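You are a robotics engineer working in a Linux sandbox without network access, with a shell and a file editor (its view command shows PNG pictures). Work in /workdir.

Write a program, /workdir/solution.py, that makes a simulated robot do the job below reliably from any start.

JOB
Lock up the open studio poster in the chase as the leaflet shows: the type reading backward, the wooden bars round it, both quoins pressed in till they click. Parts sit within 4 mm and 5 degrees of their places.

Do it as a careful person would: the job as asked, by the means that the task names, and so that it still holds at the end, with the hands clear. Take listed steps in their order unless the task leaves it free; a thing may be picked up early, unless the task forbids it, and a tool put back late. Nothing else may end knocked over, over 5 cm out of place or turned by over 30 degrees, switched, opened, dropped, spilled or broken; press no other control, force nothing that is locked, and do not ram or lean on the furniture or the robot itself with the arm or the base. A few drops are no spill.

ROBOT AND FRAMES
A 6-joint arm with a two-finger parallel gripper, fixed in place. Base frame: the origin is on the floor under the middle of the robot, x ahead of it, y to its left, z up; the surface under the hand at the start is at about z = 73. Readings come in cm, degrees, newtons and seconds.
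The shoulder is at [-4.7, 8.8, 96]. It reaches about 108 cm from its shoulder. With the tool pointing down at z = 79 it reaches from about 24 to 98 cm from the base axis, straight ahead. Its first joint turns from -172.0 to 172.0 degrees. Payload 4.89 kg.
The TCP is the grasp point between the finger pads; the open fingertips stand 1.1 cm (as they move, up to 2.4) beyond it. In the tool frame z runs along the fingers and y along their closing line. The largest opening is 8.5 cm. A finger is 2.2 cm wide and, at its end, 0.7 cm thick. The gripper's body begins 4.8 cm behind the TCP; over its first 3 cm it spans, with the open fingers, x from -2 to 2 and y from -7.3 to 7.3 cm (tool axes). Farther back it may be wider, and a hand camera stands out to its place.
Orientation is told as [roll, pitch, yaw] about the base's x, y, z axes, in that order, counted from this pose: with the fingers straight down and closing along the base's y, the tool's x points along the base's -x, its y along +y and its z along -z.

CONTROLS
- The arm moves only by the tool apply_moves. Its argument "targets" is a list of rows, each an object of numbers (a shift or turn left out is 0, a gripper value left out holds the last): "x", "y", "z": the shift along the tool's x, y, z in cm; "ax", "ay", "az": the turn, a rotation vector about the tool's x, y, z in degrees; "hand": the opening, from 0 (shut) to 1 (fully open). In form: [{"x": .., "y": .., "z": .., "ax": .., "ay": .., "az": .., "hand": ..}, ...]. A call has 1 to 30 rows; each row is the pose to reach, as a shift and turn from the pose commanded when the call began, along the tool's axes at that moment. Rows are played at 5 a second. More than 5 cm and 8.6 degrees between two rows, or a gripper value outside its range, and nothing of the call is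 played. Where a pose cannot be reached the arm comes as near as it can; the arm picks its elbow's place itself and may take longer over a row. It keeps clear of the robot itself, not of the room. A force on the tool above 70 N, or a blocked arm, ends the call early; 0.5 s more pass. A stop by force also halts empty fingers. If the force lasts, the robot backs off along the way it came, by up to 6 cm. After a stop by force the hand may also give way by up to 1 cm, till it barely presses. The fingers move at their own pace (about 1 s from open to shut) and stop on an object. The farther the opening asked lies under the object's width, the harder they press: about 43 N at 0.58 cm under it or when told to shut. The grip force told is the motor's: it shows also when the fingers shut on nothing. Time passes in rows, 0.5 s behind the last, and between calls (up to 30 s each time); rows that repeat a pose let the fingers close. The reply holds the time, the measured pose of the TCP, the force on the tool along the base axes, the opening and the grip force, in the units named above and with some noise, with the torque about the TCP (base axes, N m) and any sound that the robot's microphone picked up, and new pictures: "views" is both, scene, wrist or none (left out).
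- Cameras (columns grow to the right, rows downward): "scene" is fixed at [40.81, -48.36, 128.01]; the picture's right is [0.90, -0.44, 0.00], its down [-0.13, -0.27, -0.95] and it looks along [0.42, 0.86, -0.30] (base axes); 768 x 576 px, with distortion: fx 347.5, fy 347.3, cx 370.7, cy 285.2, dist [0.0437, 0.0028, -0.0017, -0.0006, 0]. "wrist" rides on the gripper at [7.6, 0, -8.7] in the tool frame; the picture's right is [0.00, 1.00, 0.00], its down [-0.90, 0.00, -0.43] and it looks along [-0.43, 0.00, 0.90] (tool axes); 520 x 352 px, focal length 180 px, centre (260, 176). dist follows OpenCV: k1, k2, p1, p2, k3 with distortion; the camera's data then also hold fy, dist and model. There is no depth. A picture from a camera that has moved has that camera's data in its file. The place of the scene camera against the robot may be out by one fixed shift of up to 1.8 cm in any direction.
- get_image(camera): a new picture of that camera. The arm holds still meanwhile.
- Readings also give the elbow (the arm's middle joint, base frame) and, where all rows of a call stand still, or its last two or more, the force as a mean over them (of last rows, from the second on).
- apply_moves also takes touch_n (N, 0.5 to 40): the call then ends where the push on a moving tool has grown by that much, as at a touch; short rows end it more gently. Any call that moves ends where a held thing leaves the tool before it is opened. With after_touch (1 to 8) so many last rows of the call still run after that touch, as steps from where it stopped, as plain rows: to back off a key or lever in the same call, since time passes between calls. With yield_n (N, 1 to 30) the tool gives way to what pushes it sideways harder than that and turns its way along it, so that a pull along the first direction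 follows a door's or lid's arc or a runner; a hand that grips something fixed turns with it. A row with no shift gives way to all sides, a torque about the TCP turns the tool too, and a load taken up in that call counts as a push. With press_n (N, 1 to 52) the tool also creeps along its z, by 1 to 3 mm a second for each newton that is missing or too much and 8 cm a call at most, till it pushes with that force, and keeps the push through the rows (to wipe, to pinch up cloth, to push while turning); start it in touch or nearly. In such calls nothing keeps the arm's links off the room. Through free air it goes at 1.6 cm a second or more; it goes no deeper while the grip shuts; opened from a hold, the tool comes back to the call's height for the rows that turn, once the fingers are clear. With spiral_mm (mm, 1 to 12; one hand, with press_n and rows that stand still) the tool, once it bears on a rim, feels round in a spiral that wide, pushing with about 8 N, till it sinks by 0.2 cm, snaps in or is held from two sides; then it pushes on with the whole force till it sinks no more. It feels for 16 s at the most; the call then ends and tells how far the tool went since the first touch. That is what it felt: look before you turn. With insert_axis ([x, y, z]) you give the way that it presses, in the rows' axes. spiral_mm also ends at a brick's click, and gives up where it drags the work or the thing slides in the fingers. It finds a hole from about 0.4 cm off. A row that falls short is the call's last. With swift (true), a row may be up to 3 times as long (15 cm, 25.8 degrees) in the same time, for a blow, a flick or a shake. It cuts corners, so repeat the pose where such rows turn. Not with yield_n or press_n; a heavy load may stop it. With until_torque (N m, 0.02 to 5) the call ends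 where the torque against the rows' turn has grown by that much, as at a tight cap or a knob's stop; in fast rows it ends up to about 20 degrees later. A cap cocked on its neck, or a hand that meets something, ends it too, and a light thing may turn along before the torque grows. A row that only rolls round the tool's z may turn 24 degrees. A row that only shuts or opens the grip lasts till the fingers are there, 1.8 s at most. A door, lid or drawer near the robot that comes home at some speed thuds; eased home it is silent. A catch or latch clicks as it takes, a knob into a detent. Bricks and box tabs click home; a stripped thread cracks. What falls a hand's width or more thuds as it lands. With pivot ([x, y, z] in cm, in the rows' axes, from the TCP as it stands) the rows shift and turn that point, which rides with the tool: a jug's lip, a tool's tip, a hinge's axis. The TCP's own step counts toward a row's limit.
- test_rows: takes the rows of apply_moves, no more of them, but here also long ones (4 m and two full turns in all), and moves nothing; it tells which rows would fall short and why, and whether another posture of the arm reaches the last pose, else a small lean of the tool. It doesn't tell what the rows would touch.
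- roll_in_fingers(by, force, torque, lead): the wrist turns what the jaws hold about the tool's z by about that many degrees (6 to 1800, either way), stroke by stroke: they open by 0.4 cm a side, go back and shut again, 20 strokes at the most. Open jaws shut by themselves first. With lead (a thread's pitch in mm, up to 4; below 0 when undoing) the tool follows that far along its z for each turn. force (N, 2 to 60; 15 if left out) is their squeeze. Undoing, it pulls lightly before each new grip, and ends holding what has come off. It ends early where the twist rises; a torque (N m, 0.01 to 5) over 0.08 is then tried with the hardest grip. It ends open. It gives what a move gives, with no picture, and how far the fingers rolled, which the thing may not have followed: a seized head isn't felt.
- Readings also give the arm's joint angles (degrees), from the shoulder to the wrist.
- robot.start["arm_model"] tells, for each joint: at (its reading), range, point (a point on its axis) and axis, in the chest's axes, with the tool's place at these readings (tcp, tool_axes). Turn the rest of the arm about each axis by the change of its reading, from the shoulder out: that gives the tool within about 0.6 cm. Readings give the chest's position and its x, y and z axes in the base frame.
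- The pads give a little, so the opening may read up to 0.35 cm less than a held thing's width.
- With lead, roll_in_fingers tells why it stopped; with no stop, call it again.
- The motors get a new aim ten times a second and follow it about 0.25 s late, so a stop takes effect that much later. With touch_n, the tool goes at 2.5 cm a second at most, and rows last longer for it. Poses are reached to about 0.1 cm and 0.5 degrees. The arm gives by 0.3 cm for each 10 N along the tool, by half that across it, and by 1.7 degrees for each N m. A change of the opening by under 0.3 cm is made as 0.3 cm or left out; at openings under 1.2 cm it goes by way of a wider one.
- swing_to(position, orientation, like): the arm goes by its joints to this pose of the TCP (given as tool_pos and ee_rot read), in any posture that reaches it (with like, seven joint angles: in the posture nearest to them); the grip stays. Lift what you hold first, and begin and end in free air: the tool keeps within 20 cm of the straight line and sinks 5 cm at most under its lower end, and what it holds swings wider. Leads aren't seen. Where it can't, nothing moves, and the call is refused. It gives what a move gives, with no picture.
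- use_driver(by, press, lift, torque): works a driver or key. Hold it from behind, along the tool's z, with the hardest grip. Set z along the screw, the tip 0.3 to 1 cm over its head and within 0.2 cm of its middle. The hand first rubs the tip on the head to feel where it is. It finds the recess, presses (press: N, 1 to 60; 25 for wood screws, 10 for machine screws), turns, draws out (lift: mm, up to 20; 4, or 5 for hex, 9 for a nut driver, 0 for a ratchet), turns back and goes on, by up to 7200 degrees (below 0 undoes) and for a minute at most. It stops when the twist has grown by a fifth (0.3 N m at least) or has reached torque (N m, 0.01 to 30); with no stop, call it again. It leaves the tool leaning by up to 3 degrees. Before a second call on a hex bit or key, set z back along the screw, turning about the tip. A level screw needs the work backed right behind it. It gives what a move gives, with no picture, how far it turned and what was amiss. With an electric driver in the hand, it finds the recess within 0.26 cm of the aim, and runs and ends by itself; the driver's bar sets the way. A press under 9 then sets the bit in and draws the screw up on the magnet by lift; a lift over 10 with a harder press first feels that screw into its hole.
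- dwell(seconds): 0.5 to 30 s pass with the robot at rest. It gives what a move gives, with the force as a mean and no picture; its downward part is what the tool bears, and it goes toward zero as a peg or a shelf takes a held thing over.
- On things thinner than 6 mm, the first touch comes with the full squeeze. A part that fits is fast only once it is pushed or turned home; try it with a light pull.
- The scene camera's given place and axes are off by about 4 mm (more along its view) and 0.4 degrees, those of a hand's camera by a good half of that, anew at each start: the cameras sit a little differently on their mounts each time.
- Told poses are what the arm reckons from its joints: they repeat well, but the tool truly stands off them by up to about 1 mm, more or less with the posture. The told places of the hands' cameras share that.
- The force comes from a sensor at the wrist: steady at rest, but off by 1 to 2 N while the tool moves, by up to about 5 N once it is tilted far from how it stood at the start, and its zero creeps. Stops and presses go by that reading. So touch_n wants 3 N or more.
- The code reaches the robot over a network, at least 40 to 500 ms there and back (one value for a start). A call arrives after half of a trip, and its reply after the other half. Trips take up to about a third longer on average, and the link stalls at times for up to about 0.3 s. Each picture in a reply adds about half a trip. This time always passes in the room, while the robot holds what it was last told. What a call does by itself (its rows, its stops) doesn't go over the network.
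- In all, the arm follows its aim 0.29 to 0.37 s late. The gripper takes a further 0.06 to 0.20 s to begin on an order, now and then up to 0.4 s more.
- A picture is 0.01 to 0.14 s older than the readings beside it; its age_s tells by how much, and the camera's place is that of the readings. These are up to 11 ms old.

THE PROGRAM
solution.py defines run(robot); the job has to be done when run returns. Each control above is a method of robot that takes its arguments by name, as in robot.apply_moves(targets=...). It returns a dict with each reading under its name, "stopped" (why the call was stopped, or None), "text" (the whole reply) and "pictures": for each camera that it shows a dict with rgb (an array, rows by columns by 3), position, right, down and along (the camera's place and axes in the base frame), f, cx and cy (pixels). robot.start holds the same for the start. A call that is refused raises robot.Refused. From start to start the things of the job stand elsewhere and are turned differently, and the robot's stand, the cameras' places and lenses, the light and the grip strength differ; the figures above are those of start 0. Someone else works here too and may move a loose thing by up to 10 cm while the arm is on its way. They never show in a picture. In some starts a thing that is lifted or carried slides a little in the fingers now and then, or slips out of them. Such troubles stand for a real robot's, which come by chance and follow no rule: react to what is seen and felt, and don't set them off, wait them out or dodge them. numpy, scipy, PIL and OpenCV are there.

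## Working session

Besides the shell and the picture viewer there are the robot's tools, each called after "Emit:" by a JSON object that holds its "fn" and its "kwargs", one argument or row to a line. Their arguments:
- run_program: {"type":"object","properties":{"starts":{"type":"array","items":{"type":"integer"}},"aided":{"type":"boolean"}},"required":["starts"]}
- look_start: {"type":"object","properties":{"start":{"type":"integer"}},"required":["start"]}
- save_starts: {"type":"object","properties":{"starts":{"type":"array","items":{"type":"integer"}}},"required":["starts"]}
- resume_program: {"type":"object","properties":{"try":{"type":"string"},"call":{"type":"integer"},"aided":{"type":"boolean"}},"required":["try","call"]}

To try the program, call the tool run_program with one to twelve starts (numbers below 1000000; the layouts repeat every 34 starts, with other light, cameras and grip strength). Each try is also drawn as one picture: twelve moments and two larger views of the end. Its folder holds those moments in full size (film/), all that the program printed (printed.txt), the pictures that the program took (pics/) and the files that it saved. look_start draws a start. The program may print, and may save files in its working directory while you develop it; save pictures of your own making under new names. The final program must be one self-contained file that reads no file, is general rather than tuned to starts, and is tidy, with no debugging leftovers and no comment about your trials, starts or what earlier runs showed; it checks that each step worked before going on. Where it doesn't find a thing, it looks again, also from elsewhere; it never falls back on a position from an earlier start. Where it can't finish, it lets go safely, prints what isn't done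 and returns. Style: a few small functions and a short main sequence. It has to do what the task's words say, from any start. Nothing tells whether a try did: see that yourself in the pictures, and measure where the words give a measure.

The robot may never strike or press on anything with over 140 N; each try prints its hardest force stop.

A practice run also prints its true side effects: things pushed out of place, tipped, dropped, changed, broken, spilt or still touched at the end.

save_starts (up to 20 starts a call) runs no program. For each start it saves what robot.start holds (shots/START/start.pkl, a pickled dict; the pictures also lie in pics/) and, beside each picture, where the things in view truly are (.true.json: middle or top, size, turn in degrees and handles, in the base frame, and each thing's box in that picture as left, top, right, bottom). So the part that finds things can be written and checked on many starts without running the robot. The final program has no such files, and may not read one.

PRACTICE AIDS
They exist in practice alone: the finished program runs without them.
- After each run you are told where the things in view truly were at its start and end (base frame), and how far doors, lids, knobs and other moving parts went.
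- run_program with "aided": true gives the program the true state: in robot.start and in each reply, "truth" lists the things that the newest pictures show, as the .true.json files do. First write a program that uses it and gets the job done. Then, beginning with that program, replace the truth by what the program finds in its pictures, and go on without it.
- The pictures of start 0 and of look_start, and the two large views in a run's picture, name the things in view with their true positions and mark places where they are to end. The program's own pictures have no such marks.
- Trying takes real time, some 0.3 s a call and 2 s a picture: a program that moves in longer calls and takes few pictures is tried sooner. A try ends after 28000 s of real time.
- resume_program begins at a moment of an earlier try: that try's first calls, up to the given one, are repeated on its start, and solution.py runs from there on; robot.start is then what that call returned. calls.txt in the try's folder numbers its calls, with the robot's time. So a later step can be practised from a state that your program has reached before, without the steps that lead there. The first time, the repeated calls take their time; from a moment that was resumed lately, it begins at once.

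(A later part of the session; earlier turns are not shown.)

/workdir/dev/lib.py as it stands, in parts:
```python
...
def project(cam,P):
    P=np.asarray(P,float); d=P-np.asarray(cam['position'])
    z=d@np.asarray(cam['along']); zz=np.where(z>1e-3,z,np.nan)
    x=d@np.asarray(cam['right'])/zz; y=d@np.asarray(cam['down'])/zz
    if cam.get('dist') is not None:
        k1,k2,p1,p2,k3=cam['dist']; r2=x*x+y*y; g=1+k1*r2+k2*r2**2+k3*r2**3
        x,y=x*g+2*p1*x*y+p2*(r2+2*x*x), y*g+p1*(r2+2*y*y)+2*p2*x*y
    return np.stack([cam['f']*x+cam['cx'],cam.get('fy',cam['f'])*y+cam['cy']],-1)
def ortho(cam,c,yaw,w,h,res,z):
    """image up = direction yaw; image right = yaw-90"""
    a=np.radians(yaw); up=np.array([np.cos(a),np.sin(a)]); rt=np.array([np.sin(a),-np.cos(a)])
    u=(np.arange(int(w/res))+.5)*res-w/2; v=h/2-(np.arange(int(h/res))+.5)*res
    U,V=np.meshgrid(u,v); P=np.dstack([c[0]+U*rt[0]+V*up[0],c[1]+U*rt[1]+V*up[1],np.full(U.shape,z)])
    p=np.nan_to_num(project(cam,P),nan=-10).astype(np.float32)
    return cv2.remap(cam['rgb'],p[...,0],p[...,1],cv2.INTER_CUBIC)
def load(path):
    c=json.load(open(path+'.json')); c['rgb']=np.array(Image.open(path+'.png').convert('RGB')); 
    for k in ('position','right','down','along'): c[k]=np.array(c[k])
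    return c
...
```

View /workdir/dev/m1.png

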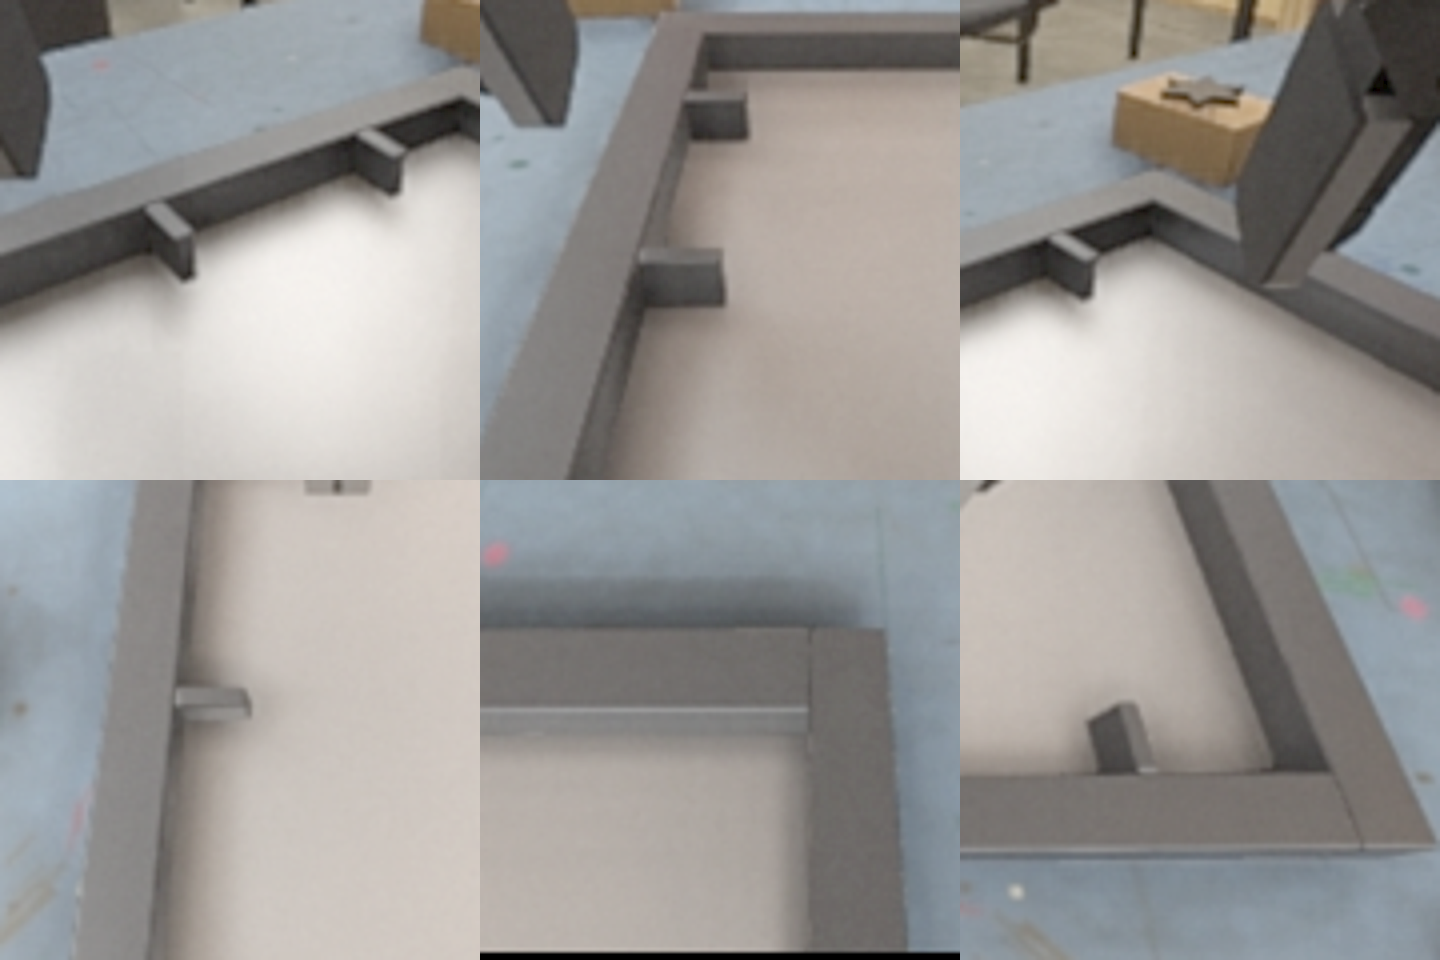

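```bash
cd /workdir; cat > dev/fitchase.py <<'EOF'
import sys,glob; sys.path.insert(0,'dev')
from lib import *
from scipy.spatial.transform import Rotation as Rot
from scipy.optimize import least_squares
from scipy.ndimage import map_coordinates
fs=sorted(glob.glob('runs/005_start0/pics/*wrist.png'))[1:10]+sorted(glob.glob('runs/003_start0/pics/*wrist.png'))[1:5]
C=[load(f[:-4]) for f in fs]
names='x y yaw W H Wo Ho top bed table ribl ribt rib1 rib2 ribz c0 c1 c2 r0 r1 r2 df'.split()
x0=dict(x=56.4,y=35.7,yaw=-45,W=12.2,H=8.6,Wo=13.6,Ho=10.0,top=74.9,bed=73.6,table=73,ribl=1.3,ribt=.15,rib1=3.3,rib2=8.7,ribz=74.8,c0=0,c1=0,c2=0,r0=0,r1=0,r2=0,df=0)
def boxes(p):
    W,H,Wo,Ho=p['W'],p['H'],p['Wo'],p['Ho']
    b=[((-Wo,-Ho,p['table']),(-W,Ho,p['top'])),((W,-Ho,p['table']),(Wo,Ho,p['top'])),((-W,H,p['table']),(W,Ho,p['top'])),((-W,-Ho,p['table']),(W,-H,p['top'])),((-W,-H,p['table']),(W,H,p['bed']))]
    for r in (p['rib1'],-p['rib1'],p['rib2'],-p['rib2']): b.append(((r-p['ribt'],-H,p['bed']),(r+p['ribt'],-H+p['ribl'],p['ribz'])))
    return np.array(b)
def segs(p):
    S=[]
    def rect(a,b,z,n):
        c=[(-a,-b,z),(a,-b,z),(a,b,z),(-a,b,z)]
        for i in range(4): S.append((c[i],c[(i+1)%4],n))
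    rect(p['Wo'],p['Ho'],p['top'],30);rect(p['Wo'],p['Ho'],p['table'],30);rect(p['W'],p['H'],p['top'],30);rect(p['W'],p['H'],p['bed'],30)
    for r in (p['rib1'],-p['rib1'],p['rib2'],-p['rib2']):
        y0,y1=-p['H'],-p['H']+p['ribl']
        for s in(-1,1):
            x=r+s*p['ribt']
            S.append(((x,y0,p['ribz']),(x,y1,p['ribz']),3));S.append(((x,y0,p['bed']),(x,y1,p['bed']),3));S.append(((x,y1,p['bed']),(x,y1,p['ribz']),3))
        S.append(((r-p['ribt'],y1,p['ribz']),(r+p['ribt'],y1,p['ribz']),1))
    P=[];T=[];I=[]
    for k,(a,b,n) in enumerate(S):
        a,b=np.array(a),np.array(b)
        for t in (np.arange(n)+1)/(n+1): P.append(a+(b-a)*t);T.append((b-a)/np.linalg.norm(b-a));I.append(k)
    return np.array(P),np.array(T),np.array(I)
def world(p,P):
    return P@Rot.from_euler('z',p['yaw'],degrees=True).as_matrix().T+[p['x'],p['y'],0]
def cam(c,p):
    A=np.array([c['right'],c['down'],c['along']]).T
    B=A@Rot.from_rotvec([p['r0'],p['r1'],p['r2']],degrees=True).as_matrix()
    return dict(c,position=c['position']+A@[p['c0'],p['c1'],p['c2']],right=B[:,0],down=B[:,1],along=B[:,2],f=c['f']+p['df'],cx=259.5,cy=175.5)
def measure(c,p,rng):
    cc=cam(c,p);P,T,I=segs(p);uv=project(cc,world(p,P));t=project(cc,world(p,P+.01*T))-uv;t/=np.linalg.norm(t,axis=1)[:,None];n=t[:,::-1]*[1,-1]
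    eye=Rot.from_euler('z',-p['yaw'],degrees=True).as_matrix()@(cc['position']-[p['x'],p['y'],0])
    d=eye-P;ok=np.ones(len(P),bool)
    for lo,hi in boxes(p):
        t0=(lo+.004-P)/d;t1=(hi-.004-P)/d;a=np.minimum(t0,t1).max(1);b=np.maximum(t0,t1).min(1);ok&=~((b>a)&(b>0))
    ok&=(uv[:,0]>6)&(uv[:,0]<513)&(uv[:,1]>6)&((uv[:,1]<195)|((abs(uv[:,0]-260)<52)&(uv[:,1]<280)))
    s=np.arange(-rng,rng+.01,.25);img=cv2.GaussianBlur(c['rgb'].astype(np.float32),(0,0),.6)
    uv=np.nan_to_num(uv);n=np.nan_to_num(n)
    def prof(o):
        q=(uv[:,None]+n[:,None]*(s+o)[None,:,None]).astype(np.float32); return cv2.remap(img,q[...,0],q[...,1],cv2.INTER_CUBIC)
    g=np.linalg.norm(prof(.5)-prof(-.5),axis=2);k=g.argmax(1);ok&=(k>0)&(k<len(s)-1)&(g.max(1)>8)
    k=k.clip(1,len(s)-2);i=np.arange(len(k));a,b,cq=g[i,k-1],g[i,k],g[i,k+1]
    off=s[k]+.25*.5*(a-cq)/(a-2*b+cq-1e-9)
    # drop samples with another model edge close by
    j=np.where(ok)[0]
    P2=np.vstack([P+T*o for o in np.arange(-.4,.41,.1)]);I2=np.tile(I,9);T2=np.tile(T,(9,1));u2=project(cc,world(p,P2))
    for a in j:
        m=(I2!=I[a])&(abs(T2@T[a])>.9)&(I2<16)&np.tile(ok,9)
        if I[a]<16 and (np.linalg.norm(u2[m]-uv[a],axis=1)<3).any(): ok[a]=False
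    return np.where(ok)[0],(uv+n*off[:,None])[ok],n[ok],I[ok]
p=dict(x0)
for it,(rng,free) in enumerate([(8,names[:3]),(5,names[:3]),(4,names[:3]+names[15:21]),(3,[n for n in names if n not in('table','df')])]+[(2,[n for n in names if n not in('table','df')])]*4+[(1.5,[n for n in names if n not in ('table',)])]*2):
    M=[measure(c,p,rng) for c in C]
    def res(v):
        q=dict(p);q.update(zip(free,v));Pw=world(q,segs(q)[0])
        return np.concatenate([((project(cam(c,q),Pw[m[0]])-m[1])*m[2]).sum(1) for c,m in zip(C,M)])
    r=least_squares(res,[p[n] for n in free],loss='cauchy',f_scale=rng/6);p.update(zip(free,r.x))
    if it>5:print(len(r.fun),np.median(abs(r.fun)).round(3),{k:round(float(v),3) for k,v in p.items()})
k=0
for c,m in zip(C,M):
    f=r.fun[k:k+len(m[0])];k+=len(m[0]);print(' '.join(f'{i}:{np.median(f[m[3]==i]):+.2f}' for i in range(16) if (m[3]==i).sum()>5))
ims=[]
for j in (3,6,7,8):
    im=cv2.resize(C[j]['rgb'][:260],None,fx=1.5,fy=1.5,interpolation=cv2.INTER_CUBIC)
    for q in project(cam(C[j],p),world(p,segs(p)[0][M[j][0]])): im[int((q[1]+.5)*1.5)%390,int((q[0]+.5)*1.5)%780]=(255,0,0)
    ims.append(im)
Image.fromarray(np.vstack([np.hstack(ims[:2]),np.hstack(ims[2:])])).save('dev/m1.png')
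EOF
time python3 dev/fitchase.py
```

```text
3626 0.216 {'x': 56.839, 'y': 35.174, 'yaw': -44.788, 'W': 12.146, 'H': 8.532, 'Wo': 13.494, 'Ho': 9.868, 'top': 74.796, 'bed': 73.676, 'table': 73.0, 'ribl': 1.4, 'ribt': 0.177, 'rib1': 3.248, 'rib2': 8.727, 'ribz': 74.794, 'c0': 0.042, 'c1': 0.127, 'c2': -0.174, 'r0': 0.154, 'r1': -0.008, 'r2': -0.227, 'df': 0.0}
3629 0.219 {'x': 56.84, 'y': 35.174, 'yaw': -44.789, 'W': 12.146, 'H': 8.533, 'Wo': 13.493, 'Ho': 9.866, 'top': 74.793, 'bed': 73.672, 'table': 73.0, 'ribl': 1.4, 'ribt': 0.177, 'rib1': 3.248, 'rib2': 8.727, 'ribz': 74.79, 'c0': 0.04, 'c1': 0.123, 'c2': -0.171, 'r0': 0.151, 'r1': -0.003, 'r2': -0.225, 'df': 0.0}
3588 0.201 {'x': 56.837, 'y': 35.171, 'yaw': -44.814, 'W': 12.161, 'H': 8.537, 'Wo': 13.512, 'Ho': 9.887, 'top': 74.804, 'bed': 73.687, 'table': 73.0, 'ribl': 1.388, 'ribt': 0.18, 'rib1': 3.249, 'rib2': 8.735, 'ribz': 74.808, 'c0': 0.053, 'c1': 0.14, 'c2': -0.157, 'r0': 0.173, 'r1': -0.032, 'r2': -0.216, 'df': -0.461}
3574 0.202 {'x': 56.837, 'y': 35.17, 'yaw': -44.815, 'W': 12.163, 'H': 8.538, 'Wo': 13.513, 'Ho': 9.892, 'top': 74.808, 'bed': 73.693, 'table': 73.0, 'ribl': 1.388, 'ribt': 0.18, 'rib1': 3.248, 'rib2': 8.736, 'ribz': 74.814, 'c0': 0.054, 'c1': 0.145, 'c2': -0.158, 'r0': 0.179, 'r1': -0.034, 'r2': -0.22, 'df': -0.517}
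0:+0.01 1:-0.06 2:+0.11 3:+0.32 8:+0.05 9:-0.29 10:+0.50 11:+0.11 12:-0.28 13:+0.05 14:-0.28 15:-0.01
0:+0.22 1:-0.11 2:-0.09 8:+0.41 9:-0.45 10:+0.74 12:-0.05 13:-0.12 14:-0.22
0:-0.66 1:+0.05 2:+0.08 3:-0.26 8:+0.72 9:-0.04 10:-0.66 11:-0.26 12:-0.97 13:+0.26 14:+0.04 15:-0.11
0:-0.83 1:-0.14 2:+0.42 3:+0.06 8:+0.32 9:-0.08 10:-0.32 11:+0.05 12:-0.37 13:+0.08 14:+0.22 15:+0.24
0:-0.34 1:+0.05 2:+0.16 3:+0.10 8:+0.72 9:-0.02 10:-0.78 11:-0.09 12:-0.01 13:-0.33 14:-0.07 15:+0.26
0:+0.02 2:+0.24 3:+0.17 8:+0.25 10:+0.93 11:-0.02 12:-0.29 14:+0.11 15:+0.19
0:-0.03 1:+0.26 2:+0.19 3:-0.08 8:-0.01 9:+0.28 10:+0.92 11:-0.29 12:-0.28 13:+0.24 14:-0.92 15:+0.03
0:-0.10 3:+0.40 8:+0.21 11:+0.09 12:-0.42 15:+0.08
0:-0.11 3:+0.12 8:+0.72 10:+0.02 11:+0.18 12:-0.17 14:+0.75 15:+0.08
0:-0.43 1:+0.19 2:+0.09 3:+0.05 12:-0.58 13:+0.10 14:-0.12 15:+0.00
0:-0.86 1:-0.06 2:-0.32 3:+0.02 8:+0.46 9:-0.05 11:-0.11 12:-0.31 13:+0.13 14:-0.07 15:+0.12
0:-0.72 1:-0.21 2:+0.26 3:-0.08 8:+0.64 9:-0.19 10:-0.82 11:-0.07 12:-0.31 13:+0.01 14:+0.11 15:+0.08
0:+0.25 1:-0.32 3:-0.58 4:-1.16 8:-0.23 9:-0.39 11:-0.46 13:-0.09 14:-0.09 15:-0.29
real	0m29.741s
user	0m26.160s
sys	0m0.633s
```

```bash
cd /workdir; cat > dev/mot.py <<'EOF'
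import numpy as np, cv2, pickle
from scipy.spatial.transform import Rotation as Rot
R0=np.diag([-1.,1,-1])
def rot(roll,pitch,yaw): return Rot.from_euler('xyz',[roll,pitch,yaw],degrees=True).as_matrix()@R0
def wrap(a): return (a+180)%360-180
def hd(y): return np.array([np.cos(np.radians(y)),np.sin(np.radians(y))])
class Arm:
    def __init__(s,robot):
        s.r=robot; s.last=robot.start; s.hand=1.0
    @property
    def p(s): return np.array(s.last['tool_pos'],float)
    def go(s,p,yaw=None,pitch=0,roll=0,hand=None,step=4.5,hold=0,**kw):
        p=np.array(p,float); p0=s.p; e0=np.array(s.last['ee_rot'],float); R=rot(*e0)
        az=lambda p: np.degrees(np.arctan2(p[1],p[0]-6)-np.arcsin(13.4/np.hypot(p[0]-6,p[1])))
        e0[2]=az(p0)+wrap(e0[2]-az(p0))
        e1=e0 if yaw is None else np.array([roll,pitch,az(p)+wrap(yaw-az(p))])
        n=int(max(1,np.ceil(np.linalg.norm(p-p0)/step),np.ceil(np.linalg.norm(e1-e0)/8)))
        if hand is not None: s.hand=hand
        if n+hold>30:
            e=(e0+e1)/2; s.go((p0+p)/2,e[2],e[1],e[0],step=step); return s.go(p,e1[2],e1[1],e1[0],step=step,hold=hold,**kw)
        rows=[]
        for i in range(n+hold):
            t=min(1,(i+1)/n)
            rows.append(dict(zip(('x','y','z','ax','ay','az'),map(float,np.r_[R.T@(p-p0)*t,Rot.from_matrix(R.T@rot(*(e0+(e1-e0)*t))).as_rotvec(degrees=True)])),hand=s.hand))
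        s.last=s.r.apply_moves(targets=rows,**kw)
        print('go',p.round(2),'err',(s.p-p).round(2),wrap(s.last['ee_rot']-e1).round(1),'F',s.last['force'],'w',s.last['gripper_width'],'t',s.last['time_s'],(s.last['stopped'] or '')[:40])
        return s.last
EOF
cat dev/mot.py > solution.py; cat >> solution.py <<'EOF'
def run(robot):
    a=Arm(robot)
    c=np.array([56.84,35.17]); u=hd(45.2); r=hd(-44.8)
    a.go([*c,95],45)
    for t in robot.start['truth']:
        if 'block' in t['name']:
            p=np.array(t['centre'][:2])
            for y in (20,65):
                a.go([*(p+hd(y)*1.5),78.5],y,20,hold=2,views='wrist')
            a.go([*a.p[:2],82],45)
    a.go([*c,85],45.2,hand=0,hold=5)
    print('SMALL')
    for k in range(3):
        a.go([*(c+r*5*(-1)**k),78],45.2+90*k,hold=1)
        for i in range(3): a.go([*(c+r*5*(-1)**k),78],45.2+90*k,hold=1)
    print('WALLS')
    a.go([*c,80],45.2)
    for d,L,y in ((r,12.15,45.2),(-r,12.15,45.2),(u,8.55,45.2),(-u,8.55,45.2),(u,8.55,135.2),(-u,8.55,135.2)):
        a.go([*(c+d*(L-2)),80],y)
        a.go([*(c+d*(L-2)),76.5],y,hold=1)
        a.go([*(c+d*(L+0)),76.5],y,step=.1,touch_n=4)
        print('WALL',((a.p[:2]-c)@d).round(3),a.last['force'])
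        for i in range(4):
            a.go([*(a.p[:2]+d*.12),76.5],y,hold=3)
            print('  more',((a.p[:2]-c)@d).round(3),a.last['mean force'])
        a.go([*(c+d*(L-2)),76.5],y)
    a.go([*(c+3*hd(20)),86],20,hand=1,hold=5,views='wrist')
EOF
```

```text
(no output)
```

Emit:
{"fn": "run_program", "kwargs": {
  "starts": [0],
  "aided": true
}}

```text
start 0: the program ran to its end; ended at 204 s after 101 calls; force stops 0; side effects: none; picture: runs/006_start0/film.png
truly, at the start (base frame, cm): long furniture bar middle [64.2, 7.0, 73.8], turned 127.0 degrees; star type block middle [34.6, 39.1, 74.2], turned -41.0 degrees; letter o type block middle [36.3, 59.8, 74.2], turned -94.0 degrees; letter p type block middle [60.4, 52.7, 74.2], turned 162.0 degrees; letter e type block middle [46.6, 22.1, 74.2], turned -69.0 degrees; letter n type block middle [32.4, 84.6, 74.2], turned 41.0 degrees; star type block middle [38.7, 74.8, 74.2], turned -29.0 degrees; thin reglet middle [75.4, 23.3, 73.8], turned -143.0 degrees; letter s type block middle [49.1, 57.5, 74.2], turned 32.0 degrees; letter t type block middle [33.4, 51.3, 74.2], turned 110.0 degrees; letter u type block middle [20.5, 59.9, 74.2], turned -88.0 degrees; letter d type block middle [32.5, 69.9, 74.2], turned 32.0 degrees; letter i type block middle [51.1, 16.7, 74.2], turned 84.0 degrees; letter o type block middle [50.2, 66.9, 74.2], turned -154.0 degrees; long furniture bar middle [82.8, 20.8, 73.8], turned 47.0 degrees; side stick middle [87.8, 18.1, 73.8], turned 40.0 degrees
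truly, at the end (base frame, cm): long furniture bar middle [64.2, 7.0, 73.8], turned 127.0 degrees; star type block middle [34.6, 39.1, 74.2], turned -41.0 degrees; letter o type block middle [36.3, 59.8, 74.2], turned -94.0 degrees; letter p type block middle [60.4, 52.7, 74.2], turned 162.0 degrees; letter e type block middle [46.6, 22.1, 74.2], turned -69.0 degrees; letter n type block middle [32.4, 84.6, 74.2], turned 41.0 degrees; star type block middle [38.7, 74.8, 74.2], turned -29.0 degrees; thin reglet middle [75.4, 23.3, 73.8], turned -143.0 degrees; letter s type block middle [49.1, 57.5, 74.2], turned 32.0 degrees; letter t type block middle [33.4, 51.3, 74.2], turned 110.0 degrees; letter u type block middle [20.5, 59.9, 74.2], turned -88.0 degrees; letter d type block middle [32.5, 69.9, 74.2], turned 32.0 degrees; letter i type block middle [51.1, 16.7, 74.2], turned 84.0 degrees; letter o type block middle [50.2, 66.9, 74.2], turned -154.0 degrees; long furniture bar middle [82.8, 20.8, 73.8], turned 47.0 degrees; side stick middle [87.8, 18.1, 73.8], turned 40.0 degrees
51.53 29.78 76.5 ] err [0.07 0.1  0.02] [-0.1 -0.3  0.3] F [5.9, 5.2, -1.0] w 0.0 t 165.8 
  more 7.446 [5.63, 5.24, -0.94]
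go [51.52 29.79 76.5 ] err [0.09 0.08 0.01] [ 0.2 -0.2  0.1] F [7.0, 7.5, 1.0] w 0.0 t 167.4 
  more 7.446 [6.86, 7.36, 0.87]
go [51.53 29.78 76.5 ] err [0.08 0.09 0.01] [-0.1 -0.3 -0.2] F [11.6, 11.4, 1.3] w 0.0 t 169.1 
  more 7.446 [11.14, 11.28, 0.96]
go [52.22 30.52 76.5 ] err [-0.34 -0.32 -0.08] [ 0.   0.9 -0.2] F [-1.4, 0.5, 1.0] w 0.0 t 170.1 
go [61.46 39.82 80.  ] err [-0.05  0.09  0.  ] [0.1 0.  0.3] F [0.1, -0.2, 0.4] w 0.0 t 173.3 
go [61.46 39.82 76.5 ] err [-0.02 -0.01 -0.05] [0.1 0.  0.2] F [0.1, 0.1, 0.9] w 0.0 t 174.6 
go [62.86 41.24 76.5 ] err [-0.85 -0.9  -0.02] [ 0.1  0.  -0.3] F [-0.5, -0.1, 0.1] w 0.0 t 177.6 stopped in row 12: the force on the tool
WALL 7.311 [-0.5, -0.1, 0.1]
go [62.09 40.43 76.5 ] err [-0.07 -0.11 -0.01] [-0.1 -0.2  0.1] F [-4.8, -1.8, 1.2] w 0.0 t 179.2 
  more 7.304 [-4.58, -1.78, 1.34]
go [62.1  40.41 76.5 ] err [-0.08 -0.08  0.  ] [0.1 0.1 0.1] F [-6.5, -3.9, 1.8] w 0.0 t 180.8 
  more 7.311 [-6.26, -3.71, 1.73]
go [62.1  40.42 76.5 ] err [-0.07 -0.08  0.  ] [ 0.2  0.1 -0. ] F [-7.8, -6.3, 2.3] w 0.0 t 182.5 
  more 7.326 [-7.76, -6.31, 2.33]
go [62.11 40.43 76.5 ] err [-0.08 -0.09  0.01] [0.6 0.  0. ] F [-13.0, -10.1, 4.2] w 0.0 t 184.1 
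  more 7.326 [-12.52, -10.2, 3.88]
go [61.46 39.82 76.5 ] err [0.37 0.3  0.02] [-1.  0.  0.] F [0.0, 0.6, -0.1] w 0.0 t 185.1 
go [52.22 30.52 80.  ] err [-0.06  0.01  0.02] [-0.4 -0.2  0.1] F [0.1, 0.5, 0.3] w 0.0 t 186.7 
go [52.22 30.52 76.5 ] err [ 0.05  0.05 -0.03] [0.3 0.1 0.1] F [-0.4, 0.0, 0.8] w 0.0 t 188.0 
go [50.82 29.1  76.5 ] err [0.82 0.79 0.04] [0.3 0.1 0. ] F [1.1, 0.8, 0.2] w 0.0 t 191.1 stopped in row 13: the force on the tool
WALL 7.411 [1.1, 0.8, 0.2]
go [51.56 29.8  76.5 ] err [0.05 0.09 0.07] [-0.3  0.  -0.4] F [1.9, 2.7, 2.7] w 0.0 t 192.7 
  more 7.432 [3.2, 1.83, 0.9]
go [51.53 29.8  76.5 ] err [0.07 0.1  0.07] [-0.2  0.1 -0. ] F [5.3, 4.8, 2.0] w 0.0 t 194.4 
  more 7.432 [5.35, 4.51, 2.27]
go [51.52 29.81 76.5 ] err [0.09 0.08 0.06] [ 0.  -0.2 -0.1] F [6.3, 6.3, 3.7] w 0.0 t 196.0 
  more 7.432 [6.15, 6.29, 3.68]
go [51.53 29.8  76.5 ] err [0.08 0.1  0.07] [-0.2  0.   0.2] F [6.6, 9.3, 6.0] w 0.0 t 197.6 
  more 7.425 [6.94, 9.3, 5.87]
go [52.22 30.52 76.5 ] err [-0.32 -0.37 -0.36] [0.8 0.3 0.2] F [0.1, 0.0, 0.3] w 0.0 t 198.6 
go [59.66 36.2  86.  ] err [-0.01 -0.08  0.05] [ 0.5  0.1 -0.2] F [-0.2, 0.4, 0.0] w 8.51 t 203.5
```

```bash
cd /workdir; sed -n '/SMALL/,/WALLS/p' runs/006_start0/printed.txt | cut -c1-80; grep -E "^WALL |more" runs/006_start0/printed.txt | head -20; sed -n 2,8p runs/006_start0/printed.txt | cut -c1-80; python3 - <<'EOF'
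import sys,glob; sys.path.insert(0,'dev')
from lib import *
from scipy.spatial.transform import Rotation as Rot
fs=sorted(glob.glob('runs/006_start0/pics/*wrist.png'))[1:]
T=[t for t in json.load(open('shots/0/pics/000_scene.true.json'))['things'] if 'block' in t['name']]
def cal(c):
    A=np.array([c['right'],c['down'],c['along']]).T
    B=A@Rot.from_rotvec([.151,-.003,-.225],degrees=True).as_matrix()
    return dict(c,position=c['position']+A@[.04,.123,-.171],right=B[:,0],down=B[:,1],along=B[:,2],cx=259.5,cy=175.5)
ims=[]
for i,t in enumerate(T):
    im=ortho(cal(load(fs[2*i][:-4])),t['centre'],t['yaw']+90,5.6,6,.02,75.3)
    for k in range(-2,3):
        cv2.line(im,(140+50*k,0),(140+50*k,8),(255,0,0));cv2.line(im,(0,150+50*k),(8,150+50*k),(255,0,0))
    ims.append(im)
Image.fromarray(np.vstack([np.hstack(ims[:6]),np.hstack(ims[6:])])).save('dev/m1.png')
EOF
```

```text
SMALL
go [60.39 31.65 78.  ] err [-0.01  0.   -0.05] [0.  0.  0.3] F [-0.6, 0.8, 0.1] 
go [60.39 31.65 78.  ] err [-0.01  0.    0.05] [ 0.   0.  -0.2] F [-0.1, 0.7, 0.
go [60.39 31.65 78.  ] err [-0.02  0.    0.04] [ 0.   0.  -0.2] F [-0.2, 0.8, 0.
go [60.39 31.65 78.  ] err [-0.03  0.   -0.05] [0.  0.  0.3] F [-0.4, 0.0, 0.6] 
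go [53.29 38.69 78.  ] err [0.03 0.04 0.04] [0.  0.  0.2] F [0.1, 0.0, 0.3] w 0.
go [53.29 38.69 78.  ] err [ 0.01 -0.06  0.03] [ 0.   0.  -0.3] F [0.3, 0.7, 0.1
go [53.29 38.69 78.  ] err [ 0.03  0.03 -0.09] [0.  0.  0.2] F [0.1, 0.5, 0.6] w
go [53.29 38.69 78.  ] err [0.06 0.04 0.04] [0.  0.  0.2] F [0.1, 0.6, 0.8] w 0.
go [56.87 35.19 78.02] err [-0.12 -0.07 -0.  ] [ 0.2 -0.1 -0.4] F [-0.5, 1.0, 0.
go [60.39 31.65 78.  ] err [-0.01  0.01 -0.02] [-0.3  0.   0.1] F [0.4, 0.9, -0.
go [60.39 31.65 78.  ] err [-0.01  0.02 -0.01] [ 0.3 -0.4  0.1] F [-0.8, 0.5, 0.
go [60.39 31.65 78.  ] err [-0.02  0.01  0.  ] [0.2 0.1 0.1] F [-0.4, 0.2, 0.6] 
go [60.39 31.65 78.  ] err [0. 0. 0.] [-0.3  0.  -0.4] F [-1.1, 0.5, 1.0] w 0.0 
WALLS
WALL 11.187 [-0.8, 1.6, 0.3]
  more 11.18 [-2.09, 4.87, 2.77]
  more 11.187 [-4.74, 5.65, 3.61]
  more 11.187 [-7.46, 6.44, 4.14]
  more 11.187 [-8.74, 9.44, 6.11]
WALL 10.833 [0.1, -1.4, 0.7]
  more 10.847 [1.82, -1.84, 0.37]
  more 10.882 [2.78, -5.31, 0.72]
  more 10.868 [6.02, -6.93, 2.6]
  more 10.875 [8.28, -8.03, 2.45]
WALL 7.368 [-1.3, -0.7, -0.1]
  more 7.368 [-4.32, -2.16, 1.0]
  more 7.382 [-5.24, -3.89, 0.48]
  more 7.382 [-6.61, -6.49, 0.57]
  more 7.375 [-12.18, -10.63, 1.78]
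WALL 7.425 [0.5, 1.5, 1.3]
  more 7.446 [2.25, 2.51, 0.78]
  more 7.446 [5.63, 5.24, -0.94]
  more 7.446 [6.86, 7.36, 0.87]
  more 7.446 [11.14, 11.28, 0.96]
go [36.01 39.61 78.5 ] err [ 0.07 -0.06 -0.11] [ 0.1 -0.5  0.1] F [-1.2, -0.1, 0
go [35.23 40.46 78.5 ] err [ 0.04  0.07 -0.02] [ 0.   0.2 -0.3] F [-0.8, 0.0, -1
go [35.27 40.53 82.  ] err [-0.05 -0.06  0.01] [-0.1  0.1  0.2] F [0.2, 0.4, 0.4
go [37.71 60.31 78.5 ] err [0.   0.07 0.05] [0.  0.  0.2] F [-2.1, -0.4, 0.4] w 
go [36.93 61.16 78.5 ] err [ 0.05 -0.03  0.04] [ 0.1 -0.3  0. ] F [-1.4, 0.0, -0
go [36.98 61.13 82.  ] err [-0.05 -0.02  0.01] [-0.2  0.2 -0.2] F [-0.4, 0.7, 0.
go [61.81 53.21 78.5 ] err [ 0.01  0.01 -0.06] [0.2 0.1 0.1] F [-2.3, -0.1, 0.5]
```

View /workdir/dev/m1.png

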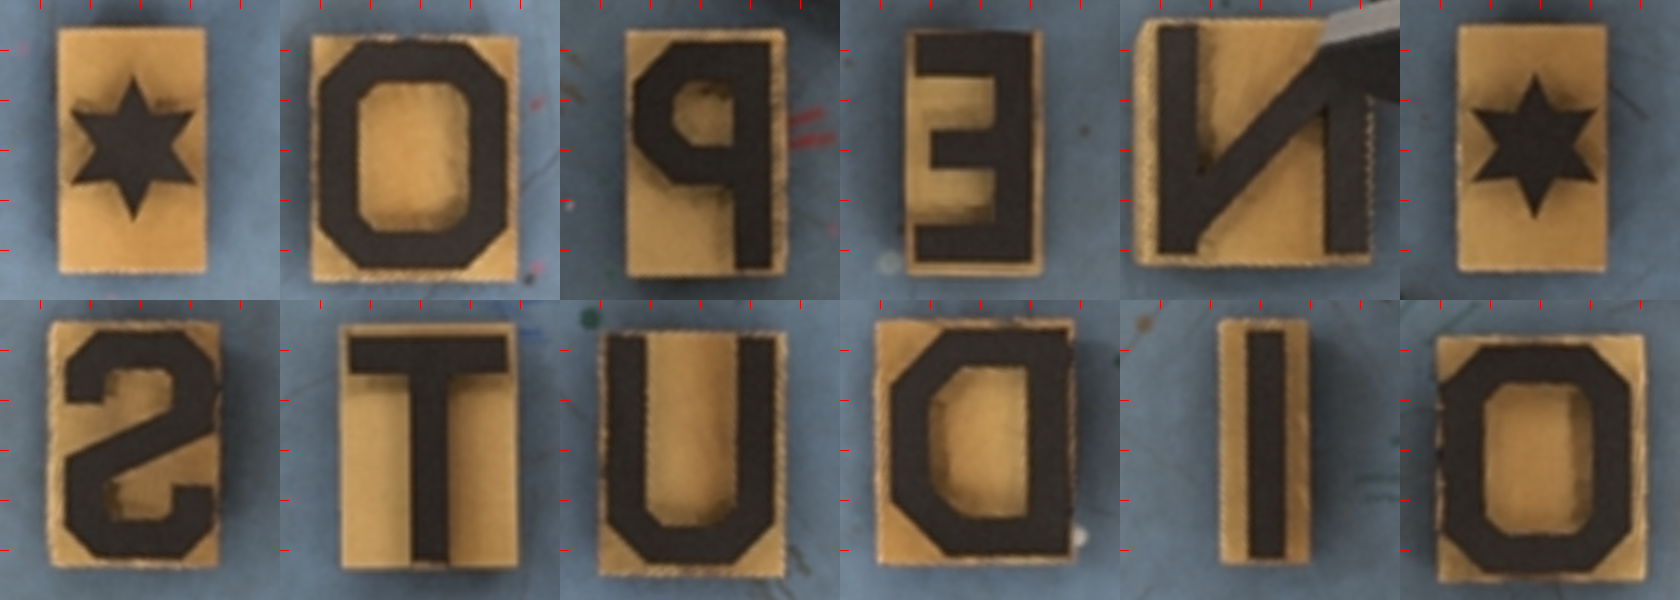

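```bash
cd /workdir; cat > dev/mot.py <<'EOF'
import numpy as np, cv2, pickle
from scipy.spatial.transform import Rotation as Rot
R0=np.diag([-1.,1,-1])
def rot(roll,pitch,yaw): return Rot.from_euler('xyz',[roll,pitch,yaw],degrees=True).as_matrix()@R0
def wrap(a): return (a+180)%360-180
def hd(y): return np.array([np.cos(np.radians(y)),np.sin(np.radians(y))])
az=lambda p: np.degrees(np.arctan2(p[1],p[0]-6)-np.arcsin(13.4/np.hypot(p[0]-6,p[1])))
class Arm:
    def __init__(s,robot):
        s.r=robot; s.last=robot.start; s.hand=1.0; s.cp=s.p; s.ce=np.array(s.last['ee_rot'],float); s.verbose=True
    @property
    def p(s): return np.array(s.last['tool_pos'],float)
    def go(s,p,yaw=None,pitch=0,roll=0,hand=None,step=4.5,hold=0,**kw):
        p=np.array(p,float); p0=s.cp; e0=s.ce.copy(); R=rot(*e0)
        e0[2]=az(p0)+wrap(e0[2]-az(p0))
        e1=e0 if yaw is None else np.array([roll,pitch,az(p)+wrap(yaw-az(p))])
        n=int(max(1,np.ceil(np.linalg.norm(p-p0)/step),np.ceil(np.linalg.norm(e1-e0)/8)))
        if hand is not None: s.hand=hand
        if n+hold>30:
            e=(e0+e1)/2; s.go((p0+p)/2,e[2],e[1],e[0],step=step); return s.go(p,e1[2],e1[1],e1[0],step=step,hold=hold,**kw)
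        rows=[]
        for i in range(n+hold):
            t=min(1,(i+1)/n)
            rows.append(dict(zip(('x','y','z','ax','ay','az'),map(float,np.r_[R.T@(p-p0)*t,Rot.from_matrix(R.T@rot(*(e0+(e1-e0)*t))).as_rotvec(degrees=True)])),hand=s.hand))
        s.last=s.r.apply_moves(targets=rows,**kw)
        de=wrap(s.last['ee_rot']-e1)
        if s.verbose: print('go',p.round(2),'err',(s.p-p).round(2),de.round(1),'F',s.last['force'],'w',s.last['gripper_width'],'t',s.last['time_s'],(s.last['stopped'] or '')[:40])
        if s.last['stopped']:
            t=np.clip((s.p-p0)@(p-p0)/max(1e-9,(p-p0)@(p-p0)),0,1); s.cp=p0+t*(p-p0); s.ce=e0+t*(e1-e0)
        else: s.cp=p+.15*(s.p-p); s.ce=e1+.15*de
        if np.linalg.norm(s.cp-s.p)>.6 or abs(wrap(s.last['ee_rot']-s.ce)).max()>2: s.cp=s.p; s.ce=np.array(s.last['ee_rot'],float); print('RESYNC')
        return s.last
EOF
cat dev/mot.py > solution.py; cat >> solution.py <<'EOF'
def run(robot):
    a=Arm(robot)
    c=np.array([56.84,35.17]); u=hd(45.2); r=hd(-44.8)
    a.go([*c,90],45)
    for y in (-110,-70,-20,20,70,110,160):
        a.go([*(c+6*hd(y)),84],y,hold=2,views='wrist')
        a.go([*(c+2*hd(y)),81],y,15,hold=2,views='wrist')
    a.go([*c,80],45.2,hand=0,hold=5)
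    def probe(d,L,y,z,off=0):
        b=c+off
        a.go([*(b+d*(L-1.8)),z+2],y)
        a.go([*(b+d*(L-1.8)),z],y,hold=1)
        a.go([*(b+d*(L+0)),z],y,step=.07,touch_n=4)
        p1=(a.p[:2]-c)@d
        a.go([*(a.cp[:2]+d*.08),z],y,hold=3)
        print('WALL',d.round(1),y,'z',a.p[2],p1.round(3),((a.p[:2]-c)@d).round(3),a.last['mean force'],a.last['ee_rot'],a.last['gripper_width'])
        a.go([*(b+d*(L-1.8)),z],y)
    for y in (135.2,-44.8):
        for d in (r,-r): probe(d,12.15,y,76.5)
    for y in (45.2,-134.8):
        for d in (u,-u): probe(d,8.55,y,76.5)
    for z in (76.2,76.5,76.8,77.0,77.15):
        for d in (r,-r): probe(d,12.15,45.2,z)
    a.go([*c,80],45.2)
    for p in (c+12.85*r,c-12.85*r,c+9.2*u,c,c+5*r):
        a.go([*p,78],45.2); a.go([*p,75.8],45.2,step=.08,touch_n=4); print('TOP',a.p[2],a.last['force']); a.go([*p,78],45.2)
    a.go([*(c+6*hd(20)),84],20,hand=1,hold=5,views='wrist')
EOF
```

```text
(no output)
```

Emit:
{"fn": "run_program", "kwargs": {
  "starts": [0],
  "aided": true
}}

```text
start 0: the program ran to its end; ended at 265 s after 123 calls; force stops 0; side effects: none; picture: runs/007_start0/film.png
truly, at the start (base frame, cm): long furniture bar middle [64.2, 7.0, 73.8], turned 127.0 degrees; star type block middle [34.6, 39.1, 74.2], turned -41.0 degrees; letter o type block middle [36.3, 59.8, 74.2], turned -94.0 degrees; letter p type block middle [60.4, 52.7, 74.2], turned 162.0 degrees; letter e type block middle [46.6, 22.1, 74.2], turned -69.0 degrees; letter n type block middle [32.4, 84.6, 74.2], turned 41.0 degrees; star type block middle [38.7, 74.8, 74.2], turned -29.0 degrees; thin reglet middle [75.4, 23.3, 73.8], turned -143.0 degrees; letter s type block middle [49.1, 57.5, 74.2],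 turned 32.0 degrees; letter t type block middle [33.4, 51.3, 74.2], turned 110.0 degrees; letter u type block middle [20.5, 59.9, 74.2], turned -88.0 degrees; letter d type block middle [32.5, 69.9, 74.2], turned 32.0 degrees; letter i type block middle [51.1, 16.7, 74.2], turned 84.0 degrees; letter o type block middle [50.2, 66.9, 74.2], turned -154.0 degrees; long furniture bar middle [82.8, 20.8, 73.8], turned 47.0 degrees; side stick middle [87.8, 18.1, 73.8], turned 40.0 degrees
truly, at the end (base frame, cm): long furniture bar middle [64.2, 7.0, 73.8], turned 127.0 degrees; star type block middle [34.6, 39.1, 74.2], turned -41.0 degrees; letter o type block middle [36.3, 59.8, 74.2], turned -94.0 degrees; letter p type block middle [60.4, 52.7, 74.2], turned 162.0 degrees; letter e type block middle [46.6, 22.1, 74.2], turned -69.0 degrees; letter n type block middle [32.4, 84.6, 74.2], turned 41.0 degrees; star type block middle [38.7, 74.8, 74.2], turned -29.0 degrees; thin reglet middle [75.4, 23.3, 73.8], turned -143.0 degrees; letter s type block middle [49.1, 57.5, 74.2], turned 32.0 degrees; letter t type block middle [33.4, 51.3, 74.2], turned 110.0 degrees; letter u type block middle [20.5, 59.9, 74.2], turned -88.0 degrees; letter d type block middle [32.5, 69.9, 74.2], turned 32.0 degrees; letter i type block middle [51.1, 16.7, 74.2], turned 84.0 degrees; letter o type block middle [50.2, 66.9, 74.2], turned -154.0 degrees; long furniture bar middle [82.8, 20.8, 73.8], turned 47.0 degrees; side stick middle [87.8, 18.1, 73.8], turned 40.0 degrees
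7 
go [49.5  42.46 77.15] err [ 0.01 -0.01 -0.05] [-0.1 -0.1  0.1] F [-0.9, 1.0, 0.3] w 0.0 t 218.9 
go [48.22 43.73 77.15] err [ 0.56 -0.49 -0.03] [-0.2 -0.1  0.1] F [0.1, -0.3, 1.1] w 0.0 t 223.4 stopped in row 19: the force on the tool
go [48.69 43.26 77.15] err [ 0.08 -0.02 -0.02] [-0.3 -0.1  0. ] F [2.2, -1.2, 0.4] w 0.0 t 225.0 
WALL [-0.7  0.7] 45.2 z 77.13 11.406 11.413 [2.4, -0.98, 0.35] [-0.3, -0.1, 45.2] 0.0
go [49.5  42.46 77.15] err [-0.01 -0.04 -0.04] [-0.1 -0.1  0.1] F [-1.0, 0.7, 0.8] w 0.0 t 226.0 
go [56.84 35.17 80.  ] err [-0.02  0.02 -0.01] [ 0.1 -0.1  0.1] F [-1.0, 1.5, 0.1] w 0.0 t 227.4 
go [65.96 26.12 78.  ] err [-0.05 -0.03 -0.05] [ 0.2 -0.1  0.1] F [-0.2, 1.0, 0.1] w 0.0 t 228.9 
go [65.96 26.12 75.8 ] err [-0.03 -0.03  1.47] [ 0.  -0.1  0.1] F [-0.4, 0.4, 1.5] w 0.0 t 232.0 stopped in row 12: the force on the tool
TOP 77.27 [-0.4, 0.4, 1.5]
go [65.96 26.12 78.  ] err [-0.05 -0.03 -0.02] [ 0.  -0.1  0.1] F [-0.2, 0.6, -0.2] w 0.0 t 233.0 
go [47.72 44.22 78.  ] err [0.01 0.01 0.01] [-0.1 -0.1  0.1] F [0.3, 0.2, 0.8] w 0.0 t 235.0 
go [47.72 44.22 75.8 ] err [0.02 0.03 1.45] [ 0.  -0.1  0.1] F [0.4, 0.5, 0.9] w 0.0 t 238.5 stopped in row 14: the force on the tool
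TOP 77.25 [0.4, 0.5, 0.9]
go [47.72 44.22 78.  ] err [-0.    0.01  0.  ] [ 0.  -0.1  0.1] F [0.1, 0.6, -0.3] w 0.0 t 239.5 
go [63.32 41.7  78.  ] err [0.01 0.04 0.01] [0.1 0.  0.1] F [-0.3, 1.2, 0.9] w 0.0 t 241.1 
go [63.32 41.7  75.8 ] err [0.02 0.01 1.5 ] [ 0.  -0.1  0.1] F [-0.1, 0.8, 0.8] w 0.0 t 244.4 stopped in row 13: the force on the tool
TOP 77.3 [-0.1, 0.8, 0.8]
go [63.32 41.7  78.  ] err [ 0.01  0.   -0.05] [ 0.  -0.1  0.1] F [-0.2, 0.8, 0.5] w 0.0 t 245.5 
go [56.84 35.17 78.  ] err [-0.01  0.03 -0.01] [ 0.  -0.3  0.1] F [-0.2, 0.8, 0.2] w 0.0 t 246.9 
go [56.84 35.17 75.8 ] err [0.04 0.07 0.27] [ 0.  -0.1  0.1] F [-0.5, 1.3, 0.7] w 0.0 t 253.1 stopped in row 28: the force on the tool
TOP 76.07 [-0.5, 1.3, 0.7]
go [56.84 35.17 78.  ] err [ 0.02  0.08 -0.02] [ 0.  -0.2  0.1] F [-0.1, 0.3, -0.1] w 0.0 t 254.2 
go [60.39 31.65 78.  ] err [-0.03  0.    0.02] [ 0.1 -0.1  0.1] F [-0.7, 0.7, -0.1] w 0.0 t 255.4 
go [60.39 31.65 75.8 ] err [0.01 0.01 0.27] [ 0.  -0.1  0.1] F [0.4, 0.5, 0.4] w 0.0 t 261.7 stopped in row 28: the force on the tool
TOP 76.07 [0.4, 0.5, 0.4]
go [60.39 31.65 78.  ] err [-0.02 -0.02  0.02] [ 0.  -0.2  0.1] F [0.2, 0.1, 0.4] w 0.0 t 262.7 
go [62.48 37.22 84.  ] err [-0.02 -0.   -0.02] [-0.1 -0.1 -0.3] F [-0.3, -0.2, -0.4] w 8.51 t 265.4
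```

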